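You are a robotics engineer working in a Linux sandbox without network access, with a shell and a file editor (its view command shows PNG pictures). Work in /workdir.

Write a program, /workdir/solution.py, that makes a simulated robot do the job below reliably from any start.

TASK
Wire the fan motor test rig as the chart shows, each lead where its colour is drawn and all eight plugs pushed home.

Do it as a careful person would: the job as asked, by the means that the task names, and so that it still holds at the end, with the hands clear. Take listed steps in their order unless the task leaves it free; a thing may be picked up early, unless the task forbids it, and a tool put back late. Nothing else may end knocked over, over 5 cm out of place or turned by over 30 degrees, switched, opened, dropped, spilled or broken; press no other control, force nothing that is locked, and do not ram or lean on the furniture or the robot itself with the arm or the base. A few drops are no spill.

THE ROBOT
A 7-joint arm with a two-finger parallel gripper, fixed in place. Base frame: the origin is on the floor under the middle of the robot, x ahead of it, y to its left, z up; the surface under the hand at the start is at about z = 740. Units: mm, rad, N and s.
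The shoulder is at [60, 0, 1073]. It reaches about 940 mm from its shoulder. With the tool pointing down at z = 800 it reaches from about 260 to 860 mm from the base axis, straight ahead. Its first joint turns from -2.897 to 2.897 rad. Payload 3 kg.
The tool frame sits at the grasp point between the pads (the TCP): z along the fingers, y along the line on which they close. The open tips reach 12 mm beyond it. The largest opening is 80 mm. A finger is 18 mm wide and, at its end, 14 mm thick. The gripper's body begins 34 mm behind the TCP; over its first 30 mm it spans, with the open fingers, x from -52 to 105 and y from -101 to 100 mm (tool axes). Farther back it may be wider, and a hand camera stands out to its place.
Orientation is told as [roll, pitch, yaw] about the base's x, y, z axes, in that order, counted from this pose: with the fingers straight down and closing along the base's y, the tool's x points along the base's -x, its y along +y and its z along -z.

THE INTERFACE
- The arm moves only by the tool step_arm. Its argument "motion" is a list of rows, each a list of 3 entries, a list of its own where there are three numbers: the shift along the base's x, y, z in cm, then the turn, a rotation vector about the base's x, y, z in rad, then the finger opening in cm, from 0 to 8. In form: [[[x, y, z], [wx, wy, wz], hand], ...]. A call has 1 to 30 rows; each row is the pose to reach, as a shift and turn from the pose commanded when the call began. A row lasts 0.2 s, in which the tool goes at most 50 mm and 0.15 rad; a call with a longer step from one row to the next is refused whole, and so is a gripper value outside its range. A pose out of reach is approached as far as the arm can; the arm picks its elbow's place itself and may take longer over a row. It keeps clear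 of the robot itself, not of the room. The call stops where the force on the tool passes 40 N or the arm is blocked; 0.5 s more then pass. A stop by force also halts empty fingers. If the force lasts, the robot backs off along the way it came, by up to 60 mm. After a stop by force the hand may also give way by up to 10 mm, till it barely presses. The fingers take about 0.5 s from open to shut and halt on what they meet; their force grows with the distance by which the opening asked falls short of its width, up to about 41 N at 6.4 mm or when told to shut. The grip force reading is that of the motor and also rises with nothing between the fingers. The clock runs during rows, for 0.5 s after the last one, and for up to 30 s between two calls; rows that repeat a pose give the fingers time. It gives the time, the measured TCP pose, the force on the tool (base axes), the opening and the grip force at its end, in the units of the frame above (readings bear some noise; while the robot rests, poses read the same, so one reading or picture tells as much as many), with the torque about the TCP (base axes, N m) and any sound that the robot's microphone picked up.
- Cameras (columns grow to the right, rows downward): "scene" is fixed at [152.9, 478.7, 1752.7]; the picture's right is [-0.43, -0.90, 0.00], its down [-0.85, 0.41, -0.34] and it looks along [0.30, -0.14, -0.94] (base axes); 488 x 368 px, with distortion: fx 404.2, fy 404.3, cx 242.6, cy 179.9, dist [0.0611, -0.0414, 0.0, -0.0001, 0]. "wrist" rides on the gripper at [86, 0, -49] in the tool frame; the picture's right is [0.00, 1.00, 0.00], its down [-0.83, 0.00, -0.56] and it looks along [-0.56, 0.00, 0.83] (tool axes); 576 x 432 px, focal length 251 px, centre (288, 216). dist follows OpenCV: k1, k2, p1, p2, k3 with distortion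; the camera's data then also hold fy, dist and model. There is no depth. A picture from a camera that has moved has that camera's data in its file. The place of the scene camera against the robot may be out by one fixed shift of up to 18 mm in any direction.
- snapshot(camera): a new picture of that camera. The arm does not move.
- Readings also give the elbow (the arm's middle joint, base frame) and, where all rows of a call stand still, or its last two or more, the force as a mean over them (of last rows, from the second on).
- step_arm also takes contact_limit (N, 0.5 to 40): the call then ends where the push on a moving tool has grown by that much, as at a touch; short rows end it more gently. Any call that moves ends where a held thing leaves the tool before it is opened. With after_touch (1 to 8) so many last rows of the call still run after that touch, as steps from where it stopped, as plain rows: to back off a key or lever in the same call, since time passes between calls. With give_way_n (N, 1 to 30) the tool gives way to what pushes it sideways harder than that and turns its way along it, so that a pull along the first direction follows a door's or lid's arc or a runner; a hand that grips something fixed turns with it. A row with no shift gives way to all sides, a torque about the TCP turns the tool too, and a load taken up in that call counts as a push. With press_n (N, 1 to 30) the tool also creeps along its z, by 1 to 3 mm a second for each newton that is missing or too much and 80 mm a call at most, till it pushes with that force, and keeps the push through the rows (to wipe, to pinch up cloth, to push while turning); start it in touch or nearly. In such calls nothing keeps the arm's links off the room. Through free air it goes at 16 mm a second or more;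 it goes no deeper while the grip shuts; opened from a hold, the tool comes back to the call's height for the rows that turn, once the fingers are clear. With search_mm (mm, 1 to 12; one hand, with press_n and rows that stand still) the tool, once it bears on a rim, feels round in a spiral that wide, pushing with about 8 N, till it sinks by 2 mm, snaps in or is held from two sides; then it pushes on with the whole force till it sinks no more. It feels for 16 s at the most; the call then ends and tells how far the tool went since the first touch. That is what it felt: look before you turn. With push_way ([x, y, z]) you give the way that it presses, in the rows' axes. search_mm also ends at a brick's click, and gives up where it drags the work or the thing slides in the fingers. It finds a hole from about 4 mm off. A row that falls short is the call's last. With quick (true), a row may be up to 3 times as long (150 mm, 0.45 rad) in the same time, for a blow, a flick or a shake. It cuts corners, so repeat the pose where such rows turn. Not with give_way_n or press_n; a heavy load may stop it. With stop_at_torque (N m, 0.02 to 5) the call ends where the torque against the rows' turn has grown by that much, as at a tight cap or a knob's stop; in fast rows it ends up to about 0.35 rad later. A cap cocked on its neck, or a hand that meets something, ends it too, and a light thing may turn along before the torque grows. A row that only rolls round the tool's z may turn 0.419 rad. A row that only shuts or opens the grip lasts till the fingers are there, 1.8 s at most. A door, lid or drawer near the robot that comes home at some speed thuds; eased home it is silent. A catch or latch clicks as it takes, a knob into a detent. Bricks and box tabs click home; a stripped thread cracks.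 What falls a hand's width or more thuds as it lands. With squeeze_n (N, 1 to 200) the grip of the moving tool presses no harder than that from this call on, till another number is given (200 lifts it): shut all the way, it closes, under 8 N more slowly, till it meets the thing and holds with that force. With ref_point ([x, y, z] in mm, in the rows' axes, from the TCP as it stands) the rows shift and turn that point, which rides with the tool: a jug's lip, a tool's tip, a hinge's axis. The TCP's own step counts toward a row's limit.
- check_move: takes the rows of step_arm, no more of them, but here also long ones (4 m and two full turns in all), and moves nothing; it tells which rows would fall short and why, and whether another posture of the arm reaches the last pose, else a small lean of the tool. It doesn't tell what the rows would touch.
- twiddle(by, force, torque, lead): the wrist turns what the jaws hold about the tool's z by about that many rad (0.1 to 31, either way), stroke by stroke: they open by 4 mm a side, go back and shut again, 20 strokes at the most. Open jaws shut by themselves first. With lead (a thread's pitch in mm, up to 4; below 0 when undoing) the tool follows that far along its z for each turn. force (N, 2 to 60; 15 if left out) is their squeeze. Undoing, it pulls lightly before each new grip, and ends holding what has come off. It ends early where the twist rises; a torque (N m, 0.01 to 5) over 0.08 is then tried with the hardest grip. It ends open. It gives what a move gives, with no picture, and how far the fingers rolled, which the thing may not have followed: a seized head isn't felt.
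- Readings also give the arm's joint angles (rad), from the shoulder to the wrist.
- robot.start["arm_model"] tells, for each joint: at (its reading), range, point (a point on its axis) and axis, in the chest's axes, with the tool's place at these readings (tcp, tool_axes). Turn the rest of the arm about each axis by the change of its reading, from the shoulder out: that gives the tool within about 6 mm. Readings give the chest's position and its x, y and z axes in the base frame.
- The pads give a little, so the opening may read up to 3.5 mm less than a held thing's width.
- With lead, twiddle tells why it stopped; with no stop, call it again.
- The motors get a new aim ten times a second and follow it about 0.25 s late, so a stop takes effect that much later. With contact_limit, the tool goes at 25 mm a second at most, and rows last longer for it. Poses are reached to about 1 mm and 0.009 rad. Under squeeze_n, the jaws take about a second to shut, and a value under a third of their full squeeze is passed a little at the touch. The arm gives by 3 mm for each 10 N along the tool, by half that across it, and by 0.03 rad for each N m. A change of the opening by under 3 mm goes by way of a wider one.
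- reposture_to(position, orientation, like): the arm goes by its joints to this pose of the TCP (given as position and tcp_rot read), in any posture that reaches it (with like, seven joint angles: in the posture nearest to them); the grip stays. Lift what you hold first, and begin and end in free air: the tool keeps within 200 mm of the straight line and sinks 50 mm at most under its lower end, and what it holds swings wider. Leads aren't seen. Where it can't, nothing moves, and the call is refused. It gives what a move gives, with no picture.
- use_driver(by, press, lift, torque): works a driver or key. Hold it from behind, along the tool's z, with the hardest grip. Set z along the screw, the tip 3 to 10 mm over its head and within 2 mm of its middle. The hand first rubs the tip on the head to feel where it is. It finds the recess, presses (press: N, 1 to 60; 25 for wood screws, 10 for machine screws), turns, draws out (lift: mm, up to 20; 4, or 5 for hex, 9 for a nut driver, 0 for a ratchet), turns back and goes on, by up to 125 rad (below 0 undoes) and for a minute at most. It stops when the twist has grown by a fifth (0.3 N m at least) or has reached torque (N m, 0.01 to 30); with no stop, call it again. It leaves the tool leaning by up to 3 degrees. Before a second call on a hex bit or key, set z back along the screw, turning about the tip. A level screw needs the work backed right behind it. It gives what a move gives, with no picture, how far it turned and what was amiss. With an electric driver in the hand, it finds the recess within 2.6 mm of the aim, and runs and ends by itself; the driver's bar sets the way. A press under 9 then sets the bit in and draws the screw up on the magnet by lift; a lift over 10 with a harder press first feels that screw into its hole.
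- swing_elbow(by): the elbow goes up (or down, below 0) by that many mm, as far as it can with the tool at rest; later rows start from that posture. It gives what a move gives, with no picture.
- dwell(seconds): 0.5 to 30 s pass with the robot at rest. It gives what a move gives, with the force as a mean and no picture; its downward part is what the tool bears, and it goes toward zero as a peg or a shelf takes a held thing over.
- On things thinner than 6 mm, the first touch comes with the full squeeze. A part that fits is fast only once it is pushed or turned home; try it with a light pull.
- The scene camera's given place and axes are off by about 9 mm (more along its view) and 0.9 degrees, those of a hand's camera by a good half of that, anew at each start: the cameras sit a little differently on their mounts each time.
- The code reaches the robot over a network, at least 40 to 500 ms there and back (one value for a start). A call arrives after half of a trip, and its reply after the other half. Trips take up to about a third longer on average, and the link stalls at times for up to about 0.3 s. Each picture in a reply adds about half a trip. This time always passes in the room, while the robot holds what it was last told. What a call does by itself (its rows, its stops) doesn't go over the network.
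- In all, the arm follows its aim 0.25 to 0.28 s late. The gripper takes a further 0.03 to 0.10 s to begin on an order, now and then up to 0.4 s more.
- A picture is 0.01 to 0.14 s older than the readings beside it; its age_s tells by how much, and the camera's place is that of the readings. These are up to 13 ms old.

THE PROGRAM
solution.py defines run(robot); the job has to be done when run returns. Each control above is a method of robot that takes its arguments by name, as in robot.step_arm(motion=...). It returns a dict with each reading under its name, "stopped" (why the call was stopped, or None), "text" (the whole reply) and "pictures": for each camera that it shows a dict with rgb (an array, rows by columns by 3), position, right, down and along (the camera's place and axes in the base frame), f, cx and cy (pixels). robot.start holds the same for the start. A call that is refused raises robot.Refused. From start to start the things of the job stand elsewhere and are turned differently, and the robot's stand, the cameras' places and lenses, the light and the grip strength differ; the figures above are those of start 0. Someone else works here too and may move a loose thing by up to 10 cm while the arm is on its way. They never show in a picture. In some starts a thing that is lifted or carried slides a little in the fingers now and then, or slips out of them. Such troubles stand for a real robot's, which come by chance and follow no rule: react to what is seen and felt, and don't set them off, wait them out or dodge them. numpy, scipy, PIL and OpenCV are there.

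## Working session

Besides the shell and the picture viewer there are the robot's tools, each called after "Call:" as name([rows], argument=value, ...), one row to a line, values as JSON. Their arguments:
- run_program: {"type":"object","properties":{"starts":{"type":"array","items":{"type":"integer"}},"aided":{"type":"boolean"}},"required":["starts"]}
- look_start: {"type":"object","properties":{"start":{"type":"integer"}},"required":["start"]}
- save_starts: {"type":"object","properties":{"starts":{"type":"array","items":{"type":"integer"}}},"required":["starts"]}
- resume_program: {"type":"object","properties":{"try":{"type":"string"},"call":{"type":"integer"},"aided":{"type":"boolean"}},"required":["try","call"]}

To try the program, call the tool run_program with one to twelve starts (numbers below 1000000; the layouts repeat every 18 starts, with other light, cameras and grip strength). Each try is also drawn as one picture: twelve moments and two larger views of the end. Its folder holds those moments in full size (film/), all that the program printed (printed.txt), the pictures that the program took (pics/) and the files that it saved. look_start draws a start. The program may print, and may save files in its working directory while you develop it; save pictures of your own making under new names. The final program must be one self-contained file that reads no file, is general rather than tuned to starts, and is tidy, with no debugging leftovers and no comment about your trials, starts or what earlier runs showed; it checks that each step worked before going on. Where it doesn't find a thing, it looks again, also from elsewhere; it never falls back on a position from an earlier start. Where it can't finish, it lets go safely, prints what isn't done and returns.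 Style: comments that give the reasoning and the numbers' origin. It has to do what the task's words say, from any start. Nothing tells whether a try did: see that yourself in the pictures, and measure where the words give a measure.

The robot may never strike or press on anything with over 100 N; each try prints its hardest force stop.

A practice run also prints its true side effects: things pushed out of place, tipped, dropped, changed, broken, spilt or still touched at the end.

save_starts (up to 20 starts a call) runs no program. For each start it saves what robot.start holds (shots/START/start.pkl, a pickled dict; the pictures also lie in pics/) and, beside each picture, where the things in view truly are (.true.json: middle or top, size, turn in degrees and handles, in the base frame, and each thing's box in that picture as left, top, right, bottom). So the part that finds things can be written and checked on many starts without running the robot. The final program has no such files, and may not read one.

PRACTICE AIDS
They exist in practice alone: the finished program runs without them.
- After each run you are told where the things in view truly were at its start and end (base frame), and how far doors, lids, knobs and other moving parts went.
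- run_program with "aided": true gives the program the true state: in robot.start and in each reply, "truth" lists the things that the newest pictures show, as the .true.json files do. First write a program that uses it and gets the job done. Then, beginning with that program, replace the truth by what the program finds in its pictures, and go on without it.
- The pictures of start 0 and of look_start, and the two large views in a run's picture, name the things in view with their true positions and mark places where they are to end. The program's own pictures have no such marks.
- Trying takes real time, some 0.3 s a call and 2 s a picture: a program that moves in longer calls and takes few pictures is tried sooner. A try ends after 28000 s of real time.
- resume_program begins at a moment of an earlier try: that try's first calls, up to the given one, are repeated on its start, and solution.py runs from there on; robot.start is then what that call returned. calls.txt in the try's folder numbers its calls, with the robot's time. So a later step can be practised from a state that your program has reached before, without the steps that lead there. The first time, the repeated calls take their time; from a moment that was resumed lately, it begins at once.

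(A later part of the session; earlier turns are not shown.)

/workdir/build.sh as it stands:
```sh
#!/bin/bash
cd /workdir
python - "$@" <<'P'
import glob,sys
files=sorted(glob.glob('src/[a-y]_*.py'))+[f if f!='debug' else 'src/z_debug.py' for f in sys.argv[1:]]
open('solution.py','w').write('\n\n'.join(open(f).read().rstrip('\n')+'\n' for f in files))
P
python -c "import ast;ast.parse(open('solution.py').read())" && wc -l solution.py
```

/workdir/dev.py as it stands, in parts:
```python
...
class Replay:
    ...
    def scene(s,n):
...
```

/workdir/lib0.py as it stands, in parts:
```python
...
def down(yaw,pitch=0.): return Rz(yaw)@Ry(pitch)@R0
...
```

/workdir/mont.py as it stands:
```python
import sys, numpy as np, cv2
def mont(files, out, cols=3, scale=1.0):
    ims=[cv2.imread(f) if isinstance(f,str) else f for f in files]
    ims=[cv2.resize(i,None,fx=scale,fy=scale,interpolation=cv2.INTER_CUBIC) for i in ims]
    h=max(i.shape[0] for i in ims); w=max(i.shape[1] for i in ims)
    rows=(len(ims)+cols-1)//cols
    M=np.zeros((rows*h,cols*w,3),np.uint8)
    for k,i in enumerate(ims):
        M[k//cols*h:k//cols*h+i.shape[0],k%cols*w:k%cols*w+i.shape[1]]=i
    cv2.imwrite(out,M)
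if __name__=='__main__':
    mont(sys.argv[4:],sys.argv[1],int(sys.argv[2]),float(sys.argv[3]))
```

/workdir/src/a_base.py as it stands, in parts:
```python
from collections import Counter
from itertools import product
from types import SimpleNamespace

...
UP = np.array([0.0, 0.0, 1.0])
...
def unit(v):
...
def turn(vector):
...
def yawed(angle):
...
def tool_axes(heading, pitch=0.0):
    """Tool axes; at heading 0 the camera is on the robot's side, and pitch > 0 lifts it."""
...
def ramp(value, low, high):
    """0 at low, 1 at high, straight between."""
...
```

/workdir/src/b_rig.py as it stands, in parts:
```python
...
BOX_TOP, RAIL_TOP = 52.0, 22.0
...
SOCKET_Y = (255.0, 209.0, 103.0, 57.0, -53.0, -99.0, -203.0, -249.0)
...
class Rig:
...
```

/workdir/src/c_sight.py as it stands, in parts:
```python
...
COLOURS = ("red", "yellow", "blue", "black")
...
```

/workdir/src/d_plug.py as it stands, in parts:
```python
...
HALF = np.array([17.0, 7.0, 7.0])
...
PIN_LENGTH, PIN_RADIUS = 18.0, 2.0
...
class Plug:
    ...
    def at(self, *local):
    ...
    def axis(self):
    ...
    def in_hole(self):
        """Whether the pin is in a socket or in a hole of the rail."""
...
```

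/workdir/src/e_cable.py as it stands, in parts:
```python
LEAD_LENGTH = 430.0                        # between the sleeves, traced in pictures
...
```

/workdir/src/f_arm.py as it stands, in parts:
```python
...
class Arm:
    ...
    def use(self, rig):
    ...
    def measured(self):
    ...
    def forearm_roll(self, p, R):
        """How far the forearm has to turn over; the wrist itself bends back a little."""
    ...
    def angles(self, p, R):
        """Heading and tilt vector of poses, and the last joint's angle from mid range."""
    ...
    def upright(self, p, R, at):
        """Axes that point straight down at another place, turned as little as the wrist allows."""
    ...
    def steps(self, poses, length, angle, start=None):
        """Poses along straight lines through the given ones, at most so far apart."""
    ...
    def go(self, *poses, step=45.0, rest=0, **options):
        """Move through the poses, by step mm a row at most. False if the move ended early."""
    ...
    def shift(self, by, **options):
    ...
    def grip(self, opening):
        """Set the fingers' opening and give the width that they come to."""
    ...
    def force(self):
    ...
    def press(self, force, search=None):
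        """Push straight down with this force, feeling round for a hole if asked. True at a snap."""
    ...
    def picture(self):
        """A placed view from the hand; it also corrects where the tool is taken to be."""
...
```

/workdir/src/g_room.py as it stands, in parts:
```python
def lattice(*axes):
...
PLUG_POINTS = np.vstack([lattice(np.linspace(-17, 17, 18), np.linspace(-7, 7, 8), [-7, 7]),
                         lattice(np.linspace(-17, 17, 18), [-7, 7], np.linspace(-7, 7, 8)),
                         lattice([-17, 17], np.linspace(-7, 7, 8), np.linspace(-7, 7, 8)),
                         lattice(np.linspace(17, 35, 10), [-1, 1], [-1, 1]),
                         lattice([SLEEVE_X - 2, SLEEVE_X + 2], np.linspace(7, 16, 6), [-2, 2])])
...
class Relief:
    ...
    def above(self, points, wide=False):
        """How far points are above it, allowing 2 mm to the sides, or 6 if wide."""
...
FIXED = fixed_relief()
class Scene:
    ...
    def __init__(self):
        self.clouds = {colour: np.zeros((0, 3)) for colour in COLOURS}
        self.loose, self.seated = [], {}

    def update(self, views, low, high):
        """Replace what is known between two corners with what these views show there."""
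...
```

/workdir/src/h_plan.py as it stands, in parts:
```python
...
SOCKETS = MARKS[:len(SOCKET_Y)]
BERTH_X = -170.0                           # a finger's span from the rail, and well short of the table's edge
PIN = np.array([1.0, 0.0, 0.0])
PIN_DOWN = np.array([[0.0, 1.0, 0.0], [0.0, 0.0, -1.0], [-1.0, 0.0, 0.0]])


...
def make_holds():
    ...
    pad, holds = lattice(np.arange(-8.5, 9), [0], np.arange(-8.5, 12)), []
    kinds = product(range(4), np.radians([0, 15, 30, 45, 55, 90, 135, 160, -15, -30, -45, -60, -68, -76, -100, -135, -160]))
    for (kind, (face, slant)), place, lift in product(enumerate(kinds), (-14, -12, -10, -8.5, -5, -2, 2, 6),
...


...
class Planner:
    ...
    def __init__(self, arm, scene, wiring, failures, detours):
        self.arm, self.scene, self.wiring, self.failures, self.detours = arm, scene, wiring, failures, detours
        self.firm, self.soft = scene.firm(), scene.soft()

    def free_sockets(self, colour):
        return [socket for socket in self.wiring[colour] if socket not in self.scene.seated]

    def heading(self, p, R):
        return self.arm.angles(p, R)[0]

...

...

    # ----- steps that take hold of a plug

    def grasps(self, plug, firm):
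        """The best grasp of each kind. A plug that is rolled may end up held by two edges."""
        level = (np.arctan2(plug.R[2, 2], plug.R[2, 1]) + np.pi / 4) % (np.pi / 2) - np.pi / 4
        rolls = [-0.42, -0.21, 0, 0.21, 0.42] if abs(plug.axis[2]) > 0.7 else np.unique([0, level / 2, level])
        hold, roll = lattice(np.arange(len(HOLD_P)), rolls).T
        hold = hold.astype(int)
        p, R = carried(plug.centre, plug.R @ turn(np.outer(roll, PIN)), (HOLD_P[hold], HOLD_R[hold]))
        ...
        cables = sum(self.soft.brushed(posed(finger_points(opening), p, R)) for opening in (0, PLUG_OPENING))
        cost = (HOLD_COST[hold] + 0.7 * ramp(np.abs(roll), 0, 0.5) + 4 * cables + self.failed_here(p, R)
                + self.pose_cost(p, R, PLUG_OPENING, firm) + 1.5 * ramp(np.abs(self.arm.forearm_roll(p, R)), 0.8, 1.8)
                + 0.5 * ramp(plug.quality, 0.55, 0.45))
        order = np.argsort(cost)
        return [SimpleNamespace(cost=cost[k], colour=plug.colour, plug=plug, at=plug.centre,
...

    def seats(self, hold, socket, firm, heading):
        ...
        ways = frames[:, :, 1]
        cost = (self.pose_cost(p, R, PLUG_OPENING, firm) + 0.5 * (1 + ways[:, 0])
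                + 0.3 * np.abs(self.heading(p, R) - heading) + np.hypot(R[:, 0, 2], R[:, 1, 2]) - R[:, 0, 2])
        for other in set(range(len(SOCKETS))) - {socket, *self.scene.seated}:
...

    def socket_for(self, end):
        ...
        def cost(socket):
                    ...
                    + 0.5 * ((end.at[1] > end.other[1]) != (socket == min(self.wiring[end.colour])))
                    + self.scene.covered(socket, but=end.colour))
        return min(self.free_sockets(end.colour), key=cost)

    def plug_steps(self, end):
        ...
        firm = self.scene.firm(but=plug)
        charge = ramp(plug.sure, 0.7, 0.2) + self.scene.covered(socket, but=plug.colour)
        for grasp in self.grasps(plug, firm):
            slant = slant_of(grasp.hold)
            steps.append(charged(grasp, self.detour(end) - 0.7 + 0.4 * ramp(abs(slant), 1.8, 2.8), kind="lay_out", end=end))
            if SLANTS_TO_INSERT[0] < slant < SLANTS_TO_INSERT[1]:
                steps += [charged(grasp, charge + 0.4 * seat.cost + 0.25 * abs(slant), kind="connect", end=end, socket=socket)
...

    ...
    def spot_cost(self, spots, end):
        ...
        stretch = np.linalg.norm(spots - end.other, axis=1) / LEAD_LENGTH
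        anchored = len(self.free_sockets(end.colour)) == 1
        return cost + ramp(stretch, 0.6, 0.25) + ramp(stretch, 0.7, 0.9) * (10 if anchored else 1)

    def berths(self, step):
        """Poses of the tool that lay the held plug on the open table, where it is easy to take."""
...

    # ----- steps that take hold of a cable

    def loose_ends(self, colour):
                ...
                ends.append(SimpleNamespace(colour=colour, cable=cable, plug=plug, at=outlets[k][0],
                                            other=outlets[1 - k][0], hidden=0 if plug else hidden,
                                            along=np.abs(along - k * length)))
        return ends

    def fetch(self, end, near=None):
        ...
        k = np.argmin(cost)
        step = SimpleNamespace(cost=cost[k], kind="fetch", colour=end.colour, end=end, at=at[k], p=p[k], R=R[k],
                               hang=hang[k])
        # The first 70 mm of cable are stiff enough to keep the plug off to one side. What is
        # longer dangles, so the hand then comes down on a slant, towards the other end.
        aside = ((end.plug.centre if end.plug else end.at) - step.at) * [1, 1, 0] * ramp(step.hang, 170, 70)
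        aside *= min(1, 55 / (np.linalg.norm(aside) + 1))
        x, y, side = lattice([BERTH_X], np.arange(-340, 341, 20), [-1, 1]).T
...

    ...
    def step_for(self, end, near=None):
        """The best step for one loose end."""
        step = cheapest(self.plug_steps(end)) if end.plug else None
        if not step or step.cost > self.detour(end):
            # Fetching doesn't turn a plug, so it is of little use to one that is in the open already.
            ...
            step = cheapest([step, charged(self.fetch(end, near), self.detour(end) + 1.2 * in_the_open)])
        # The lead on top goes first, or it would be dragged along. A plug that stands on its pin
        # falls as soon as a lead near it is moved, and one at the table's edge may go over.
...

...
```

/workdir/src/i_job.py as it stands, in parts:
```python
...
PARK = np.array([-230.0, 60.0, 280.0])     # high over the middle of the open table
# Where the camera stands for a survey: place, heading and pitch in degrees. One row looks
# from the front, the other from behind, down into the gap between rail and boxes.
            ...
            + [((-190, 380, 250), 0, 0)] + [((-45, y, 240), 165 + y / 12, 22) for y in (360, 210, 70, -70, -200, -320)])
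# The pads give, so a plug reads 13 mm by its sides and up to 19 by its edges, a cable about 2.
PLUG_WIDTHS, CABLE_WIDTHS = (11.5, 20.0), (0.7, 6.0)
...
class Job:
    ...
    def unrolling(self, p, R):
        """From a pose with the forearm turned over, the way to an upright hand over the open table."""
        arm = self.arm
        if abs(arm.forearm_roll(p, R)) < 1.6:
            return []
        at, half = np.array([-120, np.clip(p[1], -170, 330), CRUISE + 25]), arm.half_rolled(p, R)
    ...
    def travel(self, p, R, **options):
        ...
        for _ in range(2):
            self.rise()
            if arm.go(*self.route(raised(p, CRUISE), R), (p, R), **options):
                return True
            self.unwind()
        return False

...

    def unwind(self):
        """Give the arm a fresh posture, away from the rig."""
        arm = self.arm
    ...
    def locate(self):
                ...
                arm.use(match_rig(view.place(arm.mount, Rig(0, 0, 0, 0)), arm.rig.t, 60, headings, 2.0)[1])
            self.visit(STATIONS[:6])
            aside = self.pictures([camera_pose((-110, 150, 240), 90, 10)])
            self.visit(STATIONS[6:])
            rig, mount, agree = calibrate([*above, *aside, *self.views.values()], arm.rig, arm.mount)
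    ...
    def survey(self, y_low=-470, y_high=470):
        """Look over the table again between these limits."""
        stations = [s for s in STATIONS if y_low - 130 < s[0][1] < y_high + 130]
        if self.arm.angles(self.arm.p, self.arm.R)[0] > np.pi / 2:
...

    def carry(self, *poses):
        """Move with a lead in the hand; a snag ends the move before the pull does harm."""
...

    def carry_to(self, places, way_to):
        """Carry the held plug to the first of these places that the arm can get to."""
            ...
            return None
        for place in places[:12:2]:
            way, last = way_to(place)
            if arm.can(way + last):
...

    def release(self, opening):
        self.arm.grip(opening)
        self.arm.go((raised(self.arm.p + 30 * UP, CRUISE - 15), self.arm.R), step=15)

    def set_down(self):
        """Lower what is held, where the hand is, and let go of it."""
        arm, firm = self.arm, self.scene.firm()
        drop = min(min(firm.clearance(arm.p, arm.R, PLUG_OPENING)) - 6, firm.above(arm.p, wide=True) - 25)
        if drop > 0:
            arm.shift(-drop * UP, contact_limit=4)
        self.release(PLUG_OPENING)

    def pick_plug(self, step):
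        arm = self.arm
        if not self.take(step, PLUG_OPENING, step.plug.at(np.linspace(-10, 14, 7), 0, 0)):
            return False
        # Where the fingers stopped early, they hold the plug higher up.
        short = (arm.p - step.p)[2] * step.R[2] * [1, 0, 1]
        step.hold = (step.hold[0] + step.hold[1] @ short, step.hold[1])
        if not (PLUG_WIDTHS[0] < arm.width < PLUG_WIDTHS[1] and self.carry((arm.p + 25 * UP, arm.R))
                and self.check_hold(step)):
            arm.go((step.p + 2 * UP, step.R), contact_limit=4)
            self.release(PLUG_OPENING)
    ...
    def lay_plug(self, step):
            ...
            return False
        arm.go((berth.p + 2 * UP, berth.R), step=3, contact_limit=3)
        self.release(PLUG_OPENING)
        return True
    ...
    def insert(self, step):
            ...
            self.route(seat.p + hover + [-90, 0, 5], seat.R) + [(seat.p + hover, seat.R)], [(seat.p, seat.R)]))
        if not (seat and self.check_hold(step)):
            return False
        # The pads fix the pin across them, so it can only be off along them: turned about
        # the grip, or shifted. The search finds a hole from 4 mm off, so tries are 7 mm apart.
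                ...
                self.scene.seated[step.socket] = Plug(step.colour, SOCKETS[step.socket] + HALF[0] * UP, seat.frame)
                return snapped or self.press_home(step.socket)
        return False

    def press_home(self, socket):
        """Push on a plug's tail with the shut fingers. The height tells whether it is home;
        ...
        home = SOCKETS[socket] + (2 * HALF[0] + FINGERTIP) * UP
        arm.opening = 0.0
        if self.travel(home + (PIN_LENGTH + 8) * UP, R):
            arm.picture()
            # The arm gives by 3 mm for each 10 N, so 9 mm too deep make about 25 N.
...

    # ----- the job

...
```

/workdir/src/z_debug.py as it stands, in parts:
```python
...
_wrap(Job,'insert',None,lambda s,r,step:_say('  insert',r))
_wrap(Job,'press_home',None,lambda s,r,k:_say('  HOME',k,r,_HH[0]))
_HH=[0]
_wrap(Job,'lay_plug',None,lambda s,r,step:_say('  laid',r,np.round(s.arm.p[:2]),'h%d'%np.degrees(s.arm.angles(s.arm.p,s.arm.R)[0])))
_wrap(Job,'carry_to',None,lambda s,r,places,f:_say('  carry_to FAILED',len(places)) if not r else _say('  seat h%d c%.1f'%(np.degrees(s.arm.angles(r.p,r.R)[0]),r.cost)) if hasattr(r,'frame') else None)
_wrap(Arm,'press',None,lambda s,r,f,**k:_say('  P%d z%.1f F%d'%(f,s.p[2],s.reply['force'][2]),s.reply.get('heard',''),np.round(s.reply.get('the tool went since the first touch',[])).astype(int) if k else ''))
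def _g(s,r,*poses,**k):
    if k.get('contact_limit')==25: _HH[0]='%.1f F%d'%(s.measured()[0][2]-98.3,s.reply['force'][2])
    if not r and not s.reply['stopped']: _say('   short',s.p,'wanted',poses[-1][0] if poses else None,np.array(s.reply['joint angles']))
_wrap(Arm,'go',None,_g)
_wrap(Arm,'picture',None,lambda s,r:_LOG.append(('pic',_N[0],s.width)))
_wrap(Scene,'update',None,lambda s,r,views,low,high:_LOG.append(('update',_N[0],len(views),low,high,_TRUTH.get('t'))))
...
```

```bash
cd /workdir; cat > ed.py <<'P'
def sub(f,a,b,n=1):
    f='/workdir/src/'+f if '/' not in f else f
    s=open(f).read(); assert s.count(a)>=1,(f,a); assert n==0 or s.count(a)==n,(f,a,s.count(a)); open(f,'w').write(s.replace(a,b))
def between(f,a,b,new):
    """replace from the start of a up to the start of b"""
    f='/workdir/src/'+f if '/' not in f else f
    s=open(f).read(); assert s.count(a)==1,(f,a,s.count(a)); i=s.index(a); j=s.index(b,i+1) if b else len(s); open(f,'w').write(s[:i]+new+s[j:])
P
python - <<'P'
from ed import *
f='g_room.py'
sub(f,"        self.loose, self.seated = [], {}\n","        self.loose, self.seated = [], {}\n        self.pinched = set()               # sockets in which a plug has failed to go home\n")
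f='h_plan.py'
sub(f,'''BERTH_X = -170.0                           # a finger's span from the rail, and well short of the table's edge
''','''BERTH_X = -170.0                           # a finger's span from the rail, and well short of the table's edge
BERTHS = lattice([BERTH_X, BERTH_X - 22], np.arange(-340, 341, 20), [HALF[2]])
HEADINGS = np.radians(np.arange(0, 360, 15))
''')
sub(f,"-76, -100, -135, -160]))","-76, -100, -145, -160]))")
sub(f,'''        self.firm, self.soft = scene.firm(), scene.soft()
''','''        self.firm, self.soft = scene.firm(), scene.soft()
        self.prospects = cache(self.prospects)
''')
sub(f,'''        cost = (self.pose_cost(p, R, PLUG_OPENING, firm) + 0.5 * (1 + ways[:, 0])
''','''        cost = (self.pose_cost(p, R, PLUG_OPENING, firm) + (3 if socket in self.scene.pinched else 0.6) * (1 + ways[:, 0])
''')
sub(f,'''                    + self.scene.covered(socket, but=end.colour))
''','''                    + self.scene.covered(socket, but=end.colour) + 5 * self.scene.taken(socket, but=end.plug))
''')
sub(f,'''        charge = ramp(plug.sure, 0.7, 0.2) + self.scene.covered(socket, but=plug.colour)
''','''        charge = ramp(plug.sure, 0.7, 0.2) + self.scene.covered(socket, but=plug.colour)
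        free = not self.scene.taken(socket, but=plug)
''')
sub(f,"            if SLANTS_TO_INSERT[0] < slant < SLANTS_TO_INSERT[1]:","            if free and SLANTS_TO_INSERT[0] < slant < SLANTS_TO_INSERT[1]:")
between(f,"    def berths(self, step):","    # ----- steps that take hold of a cable",'''    def prospects(self, socket, quarter):
        """The likely cost of connecting a plug that lies on one of its four sides, by berth and heading."""
        centres = np.repeat(BERTHS, len(HEADINGS), 0)
        frames = np.tile(yawed(HEADINGS) @ turn(quarter * np.pi / 2 * PIN), (len(BERTHS), 1, 1))
        cost = np.full(len(centres), 5.0)
        for slant in np.radians([-76, -68, 45, 55]):
            hold = make_hold(-np.sign(slant) * frames[0, 2], slant, -12, 8.8)
            p, R = carried(centres, frames, hold)
            for seat in self.seats(hold, socket, self.firm, np.pi * (slant < 0))[:1]:
                cost = np.minimum(cost, self.grasp_cost(p + UP, R, self.firm) + 0.4 * seat.cost + 0.25 * abs(slant))
        # Once the plug is let go, its cable turns it by up to some 30 degrees.
        return ndimage.uniform_filter1d(cost.reshape(len(BERTHS), -1), 5, mode="wrap")

    def berths(self, step):
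        """Poses of the tool that lay the held plug on the open table, where it is easy to take."""
        end, pitches = step.end, np.radians([-30, -15, 0, 25, 45, 65])
        # A plug that is let go with its pin up may stay standing on its tail.
        rises = -np.cos(slant_of(step.hold) + pitches)
        pitches = pitches[np.argsort(np.abs(rises + 0.15))[:3]]
        berth, heading, pitch = lattice(np.arange(len(BERTHS)), HEADINGS, pitches).T
        berth, R = berth.astype(int), tool_axes(heading, pitch)
        frames, spots = R @ step.hold[1].T, BERTHS[berth]
        p = carried(spots * [1, 1, 0] - np.outer((frames[:, 2] @ PLUG_POINTS.T).min(1), UP), frames, step.hold)[0]
        fingers, body = FIXED.clearance(p, R, PLUG_OPENING)
        drop = np.maximum(np.maximum(3 - fingers, 8 - body), 0)
        p, pins = p + np.outer(drop, UP), frames[:, :, 0]
        quarter = np.round(np.arctan2(frames[:, 2, 1], frames[:, 2, 2]) / (np.pi / 2)).astype(int) % 4
        way = np.round(np.arctan2(pins[:, 1], pins[:, 0]) / HEADINGS[1]).astype(int) % len(HEADINGS)
        socket = self.socket_for(end)
        cost = np.select([quarter == k for k in np.unique(quarter)], [self.prospects(socket, k)[berth, way] for k in np.unique(quarter)])
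        # The cable turns the plug least if it leaves towards its other end, and isn't under it.
        near = end.cable.beads[(end.along > 35) & (end.along < 90)]
        stem = unit((near.mean(0) - end.plug.centre) @ end.plug.R) if len(near) else np.array([0, 1, 0])
        cost += 0.5 * (1 - (frames @ stem * unit(end.other - spots)).sum(1)) + 2 * ramp(frames[:, 2, 1], -0.3, -0.8)
        cost += (self.spot_cost(BERTHS, end)[berth] + 1.5 * np.abs(pins[:, 2] + 0.15) + 3 * ramp(pins[:, 2], 0.2, 0.7)
                 + 0.25 * np.abs(self.heading(p, R) - self.heading(step.p, step.R)) + 0.4 * np.abs(pitch)
                 + np.where(drop < 32, drop / 25, np.inf) + self.grasp_cost(p + 2 * UP, R, self.firm))
        return [SimpleNamespace(cost=cost[k], p=p[k], R=R[k]) for k in np.argsort(cost)[:12] if cost[k] < np.inf]

''')
sub(f,'''    # ----- steps that take hold of a plug

''','''    # ----- steps that take hold of a plug

    def grasp_cost(self, p, R, firm):
        """For poses that take a plug or let it go. A forearm that is turned over makes for long ways."""
        return (self.pose_cost(p, R, PLUG_OPENING, firm) + self.failed_here(p, R)
                + 1.5 * ramp(np.abs(self.arm.forearm_roll(p, R)), 0.8, 1.8))

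''')
sub(f,'''        cost = (HOLD_COST[hold] + 0.7 * ramp(np.abs(roll), 0, 0.5) + 4 * cables + self.failed_here(p, R)
                + self.pose_cost(p, R, PLUG_OPENING, firm) + 1.5 * ramp(np.abs(self.arm.forearm_roll(p, R)), 0.8, 1.8)
                + 0.5 * ramp(plug.quality, 0.55, 0.45))
''','''        cost = (HOLD_COST[hold] + 0.7 * ramp(np.abs(roll), 0, 0.5) + 4 * cables + self.grasp_cost(p, R, firm)
                + 0.5 * ramp(plug.quality, 0.55, 0.45))
''')
sub(f,'''                                            other=outlets[1 - k][0], hidden=0 if plug else hidden,
''','''                                            other=outlets[1 - k][0], hidden=0 if plug else hidden, length=length,
''')
sub(f,'''        step = SimpleNamespace(cost=cost[k], kind="fetch", colour=end.colour, end=end, at=at[k], p=p[k], R=R[k],
                               hang=hang[k])
''','''        step = SimpleNamespace(cost=cost[k], kind="fetch", colour=end.colour, end=end, at=at[k], p=p[k], R=R[k],
                               hang=hang[k], tether=LEAD_LENGTH + 100)
        if self.anchored(end):
            # The rest of the lead keeps the hand near its socket; bends use up some of it.
            step.tether = max(0.85 * (end.length - end.along[bead[k]]), np.linalg.norm(step.at - end.other), 110)
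''')
sub(f,'''        anchored = len(self.free_sockets(end.colour)) == 1
        return cost + ramp(stretch, 0.6, 0.25) + ramp(stretch, 0.7, 0.9) * (10 if anchored else 1)
''','''        return cost + ramp(stretch, 0.6, 0.25) + ramp(stretch, 0.7, 0.9) * (10 if self.anchored(end) else 1)
''')
sub(f,'''    def heading(self, p, R):
''','''    def anchored(self, end):
        """Whether the lead's other plug is in its socket."""
        return len(self.free_sockets(end.colour)) == 1

    def heading(self, p, R):
''')
sub(f,'''        step = cheapest(self.plug_steps(end)) if end.plug else None
''','''        steps = sorted(self.plug_steps(end) if end.plug else [], key=lambda step: step.cost)
        step = cheapest(steps)
''')
sub(f,'''        # The lead on top goes first,''','''        if step and step.kind == "lay_out" and near is not None:
            # The grasp decides how the plug can be laid down.
            step = cheapest(charged(grasp, 0.7 * berth.cost) for grasp in [s for s in steps if s.kind == "lay_out"][:6]
                            for berth in self.berths(grasp)[:1])
        # The lead on top goes first,''')
sub('a_base.py',"from itertools import product\n","from functools import cache\nfrom itertools import product\n")

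f='i_job.py'
between(f,"# Where the camera stands for a survey","# The pads give",'''# Where the camera stands for a survey: place, heading and pitch in degrees. One row looks at the
# boxes' tops, one from the front, and one from behind, down into the gap between rail and boxes.
TOP_ROW = [((-190, y, 290), 0, -12) for y in (240, 80, -80, -230)]
FRONT_ROW = [((-250, -300, 250), -15, 10)] + [((-240, y, 250), 0, 10) for y in (-150, 0, 150, 300)] + [((-190, 380, 250), 0, 0)]
BACK_ROW = [((-45, y, 240), 165 + y / 12, 22) for y in (360, 210, 70, -70, -200, -320)]
''')
sub(f,"self.visit(STATIONS[:6])","self.visit(TOP_ROW + FRONT_ROW)")
sub(f,"self.visit(STATIONS[6:])","self.visit(BACK_ROW)")
sub(f,"[s for s in STATIONS if","[s for s in TOP_ROW + FRONT_ROW + BACK_ROW if")
between(f,"    def carry(self, *poses):","    def carry_to(",'''    def carry(self, *poses, limit=8):
        """Move with a lead in the hand. A snag ends the move, and the hand goes back till the pull is gone."""
        arm = self.arm
        way = [(arm.p, arm.R)] + arm.steps(poses, 10, 0.1)
        if arm.go(*poses, step=20, contact_limit=limit):
            return True
        passed = np.argmin([np.linalg.norm(p - arm.p) + 50 * np.linalg.norm(R - arm.R) for p, R in way])
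        arm.go(way[max(passed - 2, 0)], step=10)
        return False

''')
between(f,"    def release(self, opening):","    def pick_plug(",'''    def release(self, opening):
        arm = self.arm
        arm.grip(opening)
        # A hand that leans far draws back first, or a finger would lift the cable that lies across it.
        back = arm.p - 70 * ramp(-arm.R[2, 2], 0.7, 0.55) * arm.R[:, 2]
        if min(self.scene.firm().clearance(back, arm.R, opening)) < 0:
            back = arm.p
        arm.go((back, arm.R), (raised(back + 30 * UP, CRUISE - 15), arm.R), step=15)

    def set_down(self):
        """Lower what is held, where the hand is, and let go of it."""
        arm, firm = self.arm, self.scene.firm()
        drop = min(min(firm.clearance(arm.p, arm.R, PLUG_OPENING)) - 6, firm.above(arm.p, wide=True) - 25)
        low = arm.p - max(drop, 0) * UP
        # A cable that goes slack ends the move like a touch does, but doesn't push upwards.
        for _ in range(3):
            if arm.go((low, arm.R), contact_limit=4) or arm.force[2] > 1.5:
                break
        self.release(PLUG_OPENING)

''')
sub(f,'''        arm = self.arm
        if not self.take(step, PLUG_OPENING, step.plug''','''        arm = self.arm
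        step.plug.proud = False
        if not self.take(step, PLUG_OPENING, step.plug''')
sub(f,'''        if not (PLUG_WIDTHS[0] < arm.width < PLUG_WIDTHS[1] and self.carry((arm.p + 25 * UP, arm.R))
                and self.check_hold(step)):
''','''        # A socket lets go at about 8 N.
        limit = 20 if step.plug.in_hole() else 8
        if not (PLUG_WIDTHS[0] < arm.width < PLUG_WIDTHS[1] and self.carry((arm.p + 25 * UP, arm.R), limit=limit)
                and self.check_hold(step)):
''')
sub(f,"        for place in places[:12:2]:\n","        for place in places[:12]:\n")
sub(f,"        arm.go((berth.p + 2 * UP, berth.R), step=3, contact_limit=3)\n","        arm.go((berth.p, berth.R), step=3, contact_limit=3)\n")
sub(f,'''        if not (seat and self.check_hold(step)):
            return False
''','''        if seat and (step.socket in self.scene.pinched or self.scene.covered(step.socket, but=step.colour)):
            self.sweep(seat.p + PIN_LENGTH * UP, seat.R)
        if not (seat and self.check_hold(step)):
            return False
''')
sub(f,"                return snapped or self.press_home(step.socket)\n","                return self.press_home(step.socket)\n")
between(f,"    def press_home(self, socket):","    # ----- the job",'''    def sweep(self, p, R):
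        """Brush cables off a socket with the held plug's pin, which is at the socket's mouth in this pose."""
        arm, firm = self.arm, self.scene.firm()
        for stroke in np.array([[0, 20, 0], [0, -20, 0], [20, 0, 0], [-40, 0, 0]]):
            start = p - 7 * unit(stroke)
            if min(min(firm.clearance(q, R, arm.width)) for q in (start, p + stroke / 2, p + stroke)) > 2:
                arm.go((raised(arm.p, p[2] + 22), R), (start + 22 * UP, R), (start + 8 * UP, R), step=10)
                arm.shift(-12 * UP, step=1, contact_limit=2)
                arm.shift(1.5 * UP)
                arm.shift(p - start + stroke, step=2, contact_limit=3)
        arm.go((raised(arm.p, p[2] + 28), R), (p + 28 * UP, R), step=10)

    def press_home(self, socket):
        """Push on a plug's tail with the shut fingers. The height tells whether it is home;
        if not, the plug counts as loose again."""
        arm, R = self.arm, tool_axes(0)
        home = SOCKETS[socket] + (2 * HALF[0] + FINGERTIP) * UP
        arm.opening = 0.0
        self.clear_away()
        if self.travel(home + (PIN_LENGTH + 8) * UP, R):
            arm.picture()
            # The arm gives by 3 mm for each 10 N, so 9 mm too deep make about 25 N.
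            arm.go((home + 3 * UP, R), step=3, contact_limit=25)
            arm.go((home - 9 * UP, R), step=1, rest=2, contact_limit=25)
            arm.press(4)
            arm.picture()
        height = arm.p[2] - home[2]
        self.rise()
        arm.opening = PLUG_OPENING
        # A cable under the plug's body keeps it 3 to 4 mm up, even if the socket has snapped.
        if -4 < height < 1.8:
            return True
        plug = self.scene.seated.pop(socket)
        if 0 < height < PIN_LENGTH:
            plug.centre, plug.proud, plug.sure = plug.centre + height * UP, True, 1.0
            self.scene.loose.append(plug)
            self.scene.pinched.add(socket)
        return False

    def fetch(self, step):
        arm, end = self.arm, step.end
        marks = end.cable.beads[np.linalg.norm(end.cable.beads - step.at, axis=1) < 15]
        if not self.take(step, CABLE_OPENING, marks):
            return False
        if not CABLE_WIDTHS[0] < arm.width < CABLE_WIDTHS[1]:
            self.release(CABLE_OPENING + 5)
            return False

        def within_tether(point):
            """The point, lowered as far as the lead's other end demands, but not among the plugs."""
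            spare = max(step.tether ** 2 - ((point - end.other)[:2] ** 2).sum(), 0)
            return np.array([*point[:2], min(point[2], max(end.other[2] + np.sqrt(spare), CRUISE - 30))])

        # The plug comes out best straight upwards, and then hangs clear of the boxes.
        height = step.hang + 2 * HALF[0] + BOX_TOP
        top = np.array([min(end.at[0], max(arm.p[0], 0)), max(end.at[1], min(arm.p[1], -340)), height])
        top = end.other + (top - end.other) * min(1, step.tether / np.linalg.norm(top - end.other))
        top = raised(top, CRUISE - 30)
        if min(FIXED.clearance(top, arm.R, 0.0)) < 15:
            top[:2] = arm.p[:2]
        laid = self.carry((raised(arm.p + 12 * UP, 90), arm.R), (raised(top, arm.p[2] + 20), arm.R), limit=5)
        # If the lead goes taut on the way up, it may still slide out towards the front.
        if arm.p[2] > CRUISE - 40 and arm.width > CABLE_WIDTHS[0]:
            R, over = arm.upright(arm.p, arm.R, step.spot), within_tether(step.spot + min(height, arm.p[2]) * UP)
            laid = self.carry(*self.route(over, R), (np.minimum(over, step.spot + (step.hang + 20) * UP), R),
                              (step.rest + 30 * UP, R), limit=5)
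        self.set_down()
        return laid

''')
sub(f,'''    def unwind(self):
''','''    def clear_away(self):
        """Lift the empty hand off the rig, and undo what the last step did to the arm's posture."""
        self.rise()
        self.arm.go(*self.unrolling(self.arm.p, self.arm.R))
        if self.arm.wound:
            self.unwind()

    def unwind(self):
''')
sub(f,'''            self.rise()
            self.arm.go(*self.unrolling(self.arm.p, self.arm.R))
            if self.arm.wound:
                self.unwind()
            self.survey_lead''','''            self.clear_away()
            self.survey_lead''')
sub(f,'''        arm.opening = 0.0
        self.clear_away()
''','''        self.clear_away()
        arm.opening = 0.0
''')
f='z_debug.py'
sub(f,"_HH[0]='%.1f F%d'%(s.measured()[0][2]-98.3,s.reply['force'][2])","_HH[0]='%.1f F%d'%(s.measured()[0][2]-98.3,s.reply['force'][2])")
sub(f,"_wrap(Arm,'picture',None,lambda s,r:_LOG.append(('pic',_N[0],s.width)))","_wrap(Arm,'picture',None,lambda s,r:(_LOG.append(('pic',_N[0],s.width)),_HH.__setitem__(1,s.p[2]-98.3)))")
sub(f,"_say('  HOME',k,r,_HH[0]))\n_HH=[0]","_say('  HOME',k,r,_HH[0],'light %.1f'%_HH[1],'true',[round(float(c[2]),1) for c,t in sum((_true(c) for c in COLOURS),[]) if np.hypot(c[0],c[1]-SOCKET_Y[k])<12]))\n_HH=[0,0]\n_wrap(Job,'sweep',lambda s,*a:_say('  SWEEP'))")
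sub(f,"_say('  P%d z%.1f F%d'","None if f<5 else _say('  P%d z%.1f F%d'")
P
cat t23.py; cat lg.py
```

```text
from dev import *
R=Replay(sys.argv[1]); 
for n in map(int,sys.argv[2].split(',')):
    pl=R.scene(n); pl.arm.p,pl.arm.R=np.array([-200,0,150.]),tool_axes(0)
    for e in pl.loose_ends(sys.argv[3]):
        p=e.plug
        print(n,'end',e.at.round(),p and ('q%.2f s%.1f'%(p.quality,p.sure),p.axis,p.R[:,1]))
        if p:
            for s in sorted(pl.plug_steps(e),key=lambda s:s.cost)[:4]:
                h,t,off=pl.arm.angles(s.p,s.R)
                cab=sum(pl.soft.brushed(posed(finger_points(o),s.p,s.R)) for o in (0,PLUG_OPENING))
                print('    ',s.kind,'c%.2f a%d h%d off%d cab%.2f strain%.2f roll%.2f'%(s.cost,round(np.degrees(slant_of(s.hold))),np.degrees(h),np.degrees(off),cab,pl.arm.strain(s.p,s.R),pl.arm.forearm_roll(s.p,s.R)),s.hold[0])
import sys,glob,re
# lg.py RUN [starts] [f]: compact steps; f = failed only
run=sys.argv[1]; only=[a for a in sys.argv[2:] if a.isdigit()]; F='f' in sys.argv[2:]; K=[a for a in sys.argv[2:] if a in('fetch','connect','lay_out')]
lo=[int(a[1:]) for a in sys.argv[2:] if a[0]=='>' or a[0]=='n']; lo=lo[0] if lo else 0
for d in sorted(glob.glob(f'runs/{run}_*')):
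    st=d.split('start')[1]
    if only and st not in only: continue
    T=open(d+'/log.txt').read()
    for m in re.finditer(r'\[(\d+) \d+s\] STEP (.*?)  -> (\w+)',T,re.S):
        n,b,res=m.groups()
        if F and res=='True' or K and not b.startswith(K[0]) or int(n)<lo: continue
        L=[re.sub(r'^\[(\d+) \d+s\]\s*','',l) for l in b.split('\n')[:-1]]
        o=[]
        for l in L:
            l=re.sub(r'\s+',' ',l).replace('[ ','[').replace(' ]',']').replace('None','').replace('True','T').replace('False','F!')
            l=re.sub(r'stop: CONTACT F (\[.*?\]).*',lambda k:'X%s'%[round(float(x)) for x in k.group(1)[1:-1].split(',')],l)
            l=re.sub(r'pressed \[.*? (\S+)\] \[.*?\]',r'P z\1',l).replace('it sank and bears again, or is h','sank').replace('array','')
            l=re.sub(r'take T w (\S+) off.*',r'w\1',l); l=re.sub(r'laid \(\((.*?)\), .*?dz(\S+)\', \'(h\S+)\'\)',r'laid\1 dz\2 \3',l)
            l=re.sub(r'(-?\d+\.\d)\d*',r'\1',l); l=re.sub(r'\.(?=[ \]])','',l); l=re.sub(r'regrasp T.*','',l); l=l.replace('insert T','IN')
            if l.strip(): o.append(l[:100])
        print(st,n,'OK' if res=='True' else 'FAIL','|','; '.join(o).replace(', ',','))
```

```bash
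cd /workdir; cat > t37.py <<'P'
from dev import *
for a in sys.argv[1:]:
    run,n,col=a.split(':'); R=Replay(run); pl=R.scene(int(n)); pl.arm.p,pl.arm.R=np.array([-200,0,150.]),tool_axes(0)
    for e in pl.loose_ends(col):
        if not e.plug: continue
        t=time.time(); s=pl.step_for(e,e.at); t=time.time()-t
        if not s: print(a,'none'); continue
        o='%s end%s pin%s %s c%.1f'%(a,e.at.round(),e.plug.axis.round(1),s.kind,s.cost)
        if s.kind!='fetch': o+=' a%d h%d'%(round(np.degrees(slant_of(s.hold))),np.degrees(pl.heading(s.p,s.R)))
        if s.kind=='lay_out':
            b=pl.berths(s)[0]; F=b.R@s.hold[1].T
            o+=' -> berth c%.1f p%s h%d pin%s slv%s sock%d'%(b.cost,b.p.round(),np.degrees(pl.heading(b.p,b.R)),F[:,0].round(1),F[:,1].round(1),pl.socket_for(e))
        print(o,'%.1fs'%t)
P
python t37.py 018_3:229:black 018_3:279:black 018_3:447:yellow 018_3:1311:black 018_9:626:yellow 018_9:992:blue 018_9:1252:blue 018_5:377:black; python t32.py
```

```text
018_3:229:black end[-163.   22.    7.] pin[-0.4 -0.9  0. ] lay_out c5.5 a90 h64 -> berth c2.4 p[-200.   88.   15.] h135 pin[ 0.7 -0.7 -0. ] slv[0.7 0.7 0. ] sock3 2.0s
018_3:229:black end[-168. -197.   10.] pin[-0.4 -0.9  0.1] lay_out c6.6 a-100 h-115 -> berth c2.6 p[-170. -271.   23.] h-90 pin[-0.  -1.  -0.3] slv[ 1. -0.  0.] sock7 1.8s
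018_3:279:black end[-182.   81.    7.] pin[-1.   0.3  0. ] connect c2.8 a-76 h161 0.0s
018_3:447:yellow end[-158. -239.    7.] pin[-0.9 -0.4  0. ] lay_out c6.5 a90 h25 -> berth c3.1 p[-192. -290.   15.] h-90 pin[ 0.  1. -0.] slv[-1.  0.  0.] sock0 1.4s
018_3:1311:black end[-158.  -48.    7.] pin[-0.8  0.6 -0. ] connect c3.5 a-76 h139 0.0s
018_9:626:yellow end[-170.   38.    7.] pin[-1.  0.  0.] lay_out c7.0 a-100 h177 -> berth c3.4 p[-194.   11.   22.] h75 pin[ 0.2  0.9 -0.3] slv[-1.   0.3  0. ] sock4 2.1s
018_9:992:blue end[-177.  -42.   24.] pin[-0.1 -0.2  1. ] lay_out c9.3 a-160 h146 -> berth c5.5 p[-192. -135.   35.] h90 pin[0.  0.9 0.4] slv[ 0.  -0.4  0.9] sock5 5.2s
018_9:1252:blue end[-164.  -63.   23.] pin[0. 0. 1.] lay_out c11.7 a-160 h168 -> berth c5.6 p[-191. -155.   35.] h74 pin[0.2 0.9 0.4] slv[-0.1 -0.4  0.9] sock5 5.5s
018_5:377:black none
018_5:377:black end[ -62. -370.    7.] pin[-0.9 -0.5 -0. ] lay_out c6.3 a90 h30 -> berth c2.3 p[-195. -268.   17.] h104 pin[ 0.3 -1.  -0. ] slv[1.  0.3 0. ] sock7 1.2s
layout 0 [-693.   34.  332.] -76 94332348  -68 96554478  -60 96656679  45 99839989  55 00315469  
layout 3 [-643.   82.  332.] -76 94333348  -68 96544478  -60 96556579  45 23427789  55 01335469  
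layout 9 [-644.  -18.  332.] -76 94331248  -68 97553478  -60 97665669  45 95305679  55 11224459  
layout 10 [-576.  175.  332.] -76 92333348  -68 95555578  -60 95667679  45 34648989  55 33556669  
layout 15 [-695.  -16.  331.] -76 94231248  -68 97453468  -60 97565669  45 99859889  55 00123459  
layout 1 [-644.  -16.  332.] -76 94331248  -68 97553478  -60 97665669  45 95305679  55 11124459  
layout 16 [-743.   32.  332.] -76 94332348  -68 96544378  -60 96656579  45 99989989  55 00214369  
```

```bash
cd /workdir; cat > mkres.py <<'P'
# mkres.py RUN_S:n[:name] ... -> res.py (hook for resume_program)
from dev import *
import re
out={}
for a in sys.argv[1:]:
    run,n,*name=a.split(':'); n=int(n); R=Replay(run); st=R.states[max(m for m in R.states if m<=n)]
    T=re.findall(r'^\[(\d+) (\d+)s\]',open(R.d+'/log.txt').read(),re.M); t=min(T,key=lambda x:abs(int(x[0])-n))
    out[int(t[1])]=dict(rig=R.rig.pose.tolist(),mount=np.array(R.mount).tolist(),wiring=R.states[max(R.states)]['wiring'],name=name[0] if name else '',detours=st.get('detours',{}),
        seated={k:(p[0],p[1].tolist(),p[2].tolist()) for k,p in st['seated'].items()})
    print(a,t,sorted(st['seated']))
open('res.py','w').write('_RES='+re.sub(r'np\.int64\((\d+)\)',r'\1',repr(out))+'''
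def _loc(s):
    d=_RES[min(_RES,key=lambda t:abs(t-s.robot.start['time']))]
    s.arm.mount=np.array(d['mount']); s.arm.use(Rig(*d['rig'])); s.wiring=d['wiring']
    s.scene.seated={k:Plug(c,p,np.array(R)) for k,(c,p,R) in d['seated'].items()}
    s.views[None]=None; s.clear_away(); del s.views[None]
    if d['name']: globals()[d['name']](s); raise Stuck('experiment over')
    s.survey()
Job.locate=_loc; Job.read_wiring=lambda s:None
''')
P
python mkres.py 018_5:311:_expE 018_9:992:_expD; grep -n "^311\|^992\| 311 \| 992 " runs/018_start5/calls.txt runs/018_start9/calls.txt | head; sed -n 1,4p runs/018_start5/calls.txt | cut -c1-200
cat > exp3.py <<'P'
def _expE(s):
    arm=s.arm; E=np.array([-4,-160,10.])
    s.survey(-330,-30); s.look_closely(np.array([-75,-175,40.]))
    pl=s.planner(); end=min(pl.loose_ends('blue'),key=lambda e:np.linalg.norm(e.at-E)); step=pl.fetch(end); print(_desc(step),step.tether)
    marks=end.cable.beads[np.linalg.norm(end.cable.beads-step.at,axis=1)<15]
    print('take',s.take(step,CABLE_OPENING,marks),arm.width)
    mid=np.r_[(arm.p[:2]+E[:2])/2-[12,0],100]
    print('mid',s.carry((arm.p+8*UP,arm.R),(mid,arm.R),limit=5),arm.p,arm.force)
    for lim in (6,14):
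        for d in unit([[0,0,1],[0,.35,1],[.25,0,1],[0,-.35,1]]):
            a=s.carry((E+100*d,arm.R),limit=5); r=arm.go((E+190*d,arm.R),step=3,contact_limit=lim); F=arm.force; p=arm.p
            arm.picture(); print(lim,d,a,r,p,F,arm.reply.get('heard'),_true('blue'))
            if r: return s.set_down()
            arm.go((E+100*d,arm.R),step=10)
    s.set_down()
def _expD(s):
    arm=s.arm
    def find():
        s.survey(-400,330); pl=s.planner(); end=pl.loose_ends('blue')[0]; s.look_closely(end.at); pl=s.planner(); end=pl.loose_ends('blue')[0]
        print('plug',end.plug and (end.plug.centre,end.plug.axis,end.plug.R[:,1]),_true('blue')); return pl,end
    pl,end=find()
    for k in range(3):
        if not end.plug or end.plug.axis[2]<.5: break
        step=pl.step_for(end,end.at)
        if step.kind!='lay_out': step=cheapest([x for x in pl.plug_steps(end) if x.kind=='lay_out'])
        print(_desc(step))
        if not s.pick_plug(step): print('no pick'); break
        if k==0: print('laid',s.lay_plug(step))
        else:
            # pull taut with the pin pointing at the anchor
            far=np.array([-200,end.other[1]+290,0.]); to=unit((end.other-far)*[1,1,0]); best=None
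            for h,th in product(HEADINGS,np.radians([-30,45,60,70])):
                R=tool_axes(h,th); F=R@step.hold[1].T; p=far+[0,0,45]
                c=-F[:,0]@to-F[2,1]*.5+pl.grasp_cost(p[None],R[None],pl.firm)[0]*.5
                if best is None or c<best[0]: best=(c,p,R,F)
            c,p,R,F=best; print('taut',c,p,F[:,0],F[:,1],np.degrees(arm.angles(p,R)[0]))
            print(s.carry((raised(arm.p,CRUISE-25),arm.R)),s.carry(*s.route(raised(p,CRUISE-30),R),(p,R)))
            r=arm.shift(-to*[.4,1,0]*130,step=2,contact_limit=2.5); print('pulled',r,arm.p,arm.force,np.linalg.norm(arm.p-end.other)); arm.picture()
            arm.shift(to*20); fi,bo=FIXED.clearance(arm.p,R,PLUG_OPENING); arm.shift(-UP*min(fi-3,bo-6),step=3,contact_limit=3); arm.picture(); s.release(PLUG_OPENING)
        s.clear_away(); pl,end=find()
P
./build.sh debug res.py exp3.py
```

```text
018_5:311:_expE ('311', '650') [0, 1, 2, 6]
018_9:992:_expD ('992', '1921') [0, 1, 2, 3, 6, 7]
runs/018_start5/calls.txt:311:311 650.5 s snapshot
runs/018_start5/calls.txt:992:992 2046.9 s step_arm
runs/018_start9/calls.txt:311:311 628.5 s step_arm
runs/018_start9/calls.txt:992:992 1921.3 s snapshot
1 3.7 s step_arm
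2 3.9 s snapshot
3 7.2 s step_arm
4 7.5 s snapshot
2089 solution.py
```

Call:
resume_program(try="018_start5", call=310, aided=true)

```text
start 5: the program ran to its end; ended at 740 s after 45 calls; force stops 0; side effects: none; picture: runs/019_start5/film.png
truly, at the start (base frame, mm): red test lead middle [249.0, 591.0, 747.0]; red plug middle [226.0, 674.0, 747.0], turned 102.0 degrees; red plug middle [233.0, 714.0, 747.0], turned -67.0 degrees; yellow test lead middle [444.0, 574.0, 784.0]; yellow plug middle [347.0, 681.0, 747.0], turned -76.0 degrees; yellow plug middle [565.0, 442.0, 766.0], turned 117.0 degrees; blue test lead middle [613.0, 277.0, 759.0]; blue plug middle [680.0, 356.0, 750.0], turned -65.0 degrees; blue plug middle [699.0, 271.0, 752.0], turned -155.0 degrees; black test lead middle [819.0, 91.0, 776.0]; black plug middle [843.0, 155.0, 747.0], turned 170.0 degrees; black plug middle [788.0, 161.0, 747.0], turned -26.0 degrees
truly, at the end (base frame, mm): red test lead middle [490.0, 487.0, 786.0]; red plug middle [504.0, 537.0, 800.0], turned 38.0 degrees; red plug middle [429.0, 612.0, 800.0], turned 39.0 degrees; yellow test lead middle [492.0, 597.0, 798.0]; yellow plug middle [394.0, 644.0, 800.0], turned -4.0 degrees; yellow plug middle [585.0, 469.0, 756.0], turned 123.0 degrees; blue test lead middle [597.0, 315.0, 770.0]; blue plug middle [676.0, 346.0, 750.0], turned -21.0 degrees; blue plug middle [614.0, 367.0, 752.0], turned -148.0 degrees; black test lead middle [819.0, 91.0, 776.0]; black plug middle [843.0, 155.0, 747.0], turned 170.0 degrees; black plug middle [788.0, 161.0, 747.0], turned -26.0 degrees
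fetch blue c0.6 at[ -75 -187   46] h-1 t0 hang115(hid0) end[  -3 -157    7] pz47.6 spot[-213.1  -39.7] 291.4165255286009
take True 2.0
mid True [ -51.6 -173.5  100. ] [ 1.3 -0.8 -3.5]
6 [0. 0. 1.] True True [  -4. -160.  200.] [-0.2 -1.1 -0.8] None [(array([ -14.1, -159.6,   10. ]), 90), (array([   2.1, -204.1,   70. ]), 5)]
Not done, because experiment over. No plug is home in: supply -, motor +, motor -, ammeter -
seated 4  | calls 45 sim 740 real 607
```

Call:
resume_program(try="018_start9", call=991, aided=true)

```text
start 9: the program ran to its end; ended at 2013 s after 49 calls; force stops 0; side effects: none; picture: runs/020_start9/film.png
truly, at the start (base frame, mm): red test lead middle [218.0, 652.0, 759.0]; red plug middle [248.0, 719.0, 747.0], turned -17.0 degrees; red plug middle [298.0, 725.0, 748.0], turned -159.0 degrees; yellow test lead middle [417.0, 430.0, 761.0]; yellow plug middle [352.0, 542.0, 766.0], turned 117.0 degrees; yellow plug middle [444.0, 460.0, 747.0], turned 57.0 degrees; blue test lead middle [617.0, 372.0, 791.0]; blue plug middle [647.0, 238.0, 770.0], turned 95.0 degrees; blue plug middle [497.0, 399.0, 751.0], turned 113.0 degrees; black test lead middle [444.0, 347.0, 754.0]; black plug middle [378.0, 523.0, 749.0], turned -103.0 degrees; black plug middle [550.0, 329.0, 770.0], turned 20.0 degrees
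truly, at the end (base frame, mm): red test lead middle [353.0, 582.0, 799.0]; red plug middle [427.0, 538.0, 800.0], turned -46.0 degrees; red plug middle [353.0, 619.0, 800.0], turned -143.0 degrees; yellow test lead middle [239.0, 494.0, 767.0]; yellow plug middle [324.0, 644.0, 800.0], turned 4.0 degrees; yellow plug middle [278.0, 433.0, 747.0], turned 118.0 degrees; blue test lead middle [476.0, 385.0, 778.0]; blue plug middle [643.0, 326.0, 800.0], turned -105.0 degrees; blue plug middle [406.0, 312.0, 767.0], turned -82.0 degrees; black test lead middle [587.0, 388.0, 812.0]; black plug middle [682.0, 296.0, 800.0], turned 155.0 degrees; black plug middle [463.0, 504.0, 800.0], turned 0.0 degrees
plug (array([-182. ,  -36.4,   18. ]), array([-0.1, -0.2,  1. ]), array([ 0.8, -0.5, -0. ])) [(array([  -2.6, -199.9,   60. ]), 1), (array([-180.8,  -41.5,   27. ]), 167)]
lay_out blue c7.3 at[-182  -36   18] h149 t24 a-160 q0.57 s2.3
no pick
Not done, because experiment over. No plug is home in: motor +, motor -
seated 6  | calls 49 sim 2012 real 1505
```

```bash
ls /workdir/runs | tail -4
```

```text
018_start7
018_start9
019_start5
020_start9
```

```bash
cd /workdir; cat runs/019_start5/log.txt | cut -c1-200; echo; cat runs/020_start9/log.txt | cut -c1-200; ls runs/019_start5/pics | tail -4; ls runs/019_start5/film
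```

```text
[1 651s]   unwind [ -60.3 -202.5  139.3] [ 1.1  0.9 -0.8  1.5  0.8  1.2  0.3]
[37 715s]   take True w 2.0 off [0.1 0.5 0.3]
[41 728s]   set_down [  -3.5 -159.6  201. ] w 2.0
[45 737s]    stop:  pop F [-1.4, -0.2, 0.6] w 28.0
[45 740s] {'step_arm': [28, 58.81650733947754], 'reposture_to': [1, 1.479187250137329], 'snapshot': [15, 14.335715770721436], 'check_move': [1, 0.20081448554992676]} 9.005865547

[46 2003s]    stop: CONTACT  F [-0.5, -0.5, 1.5] w 27.9
[46 2006s]   take False w 27.9 off [ 0.7  1.1 26.4]
[49 2013s] {'step_arm': [28, 31.62530016899109], 'snapshot': [20, 18.280243158340454], 'check_move': [1, 0.19431138038635254]} 21.28374038
390_wrist.json
390_wrist.png
397_wrist.json
397_wrist.png
00_0s.png
01_24s.png
02_75s.png
03_98s.png
04_135s.png
05_171s.png
06_230s.png
07_291s.png
08_368s.png
09_472s.png
10_626s.png
11_740s.png
```

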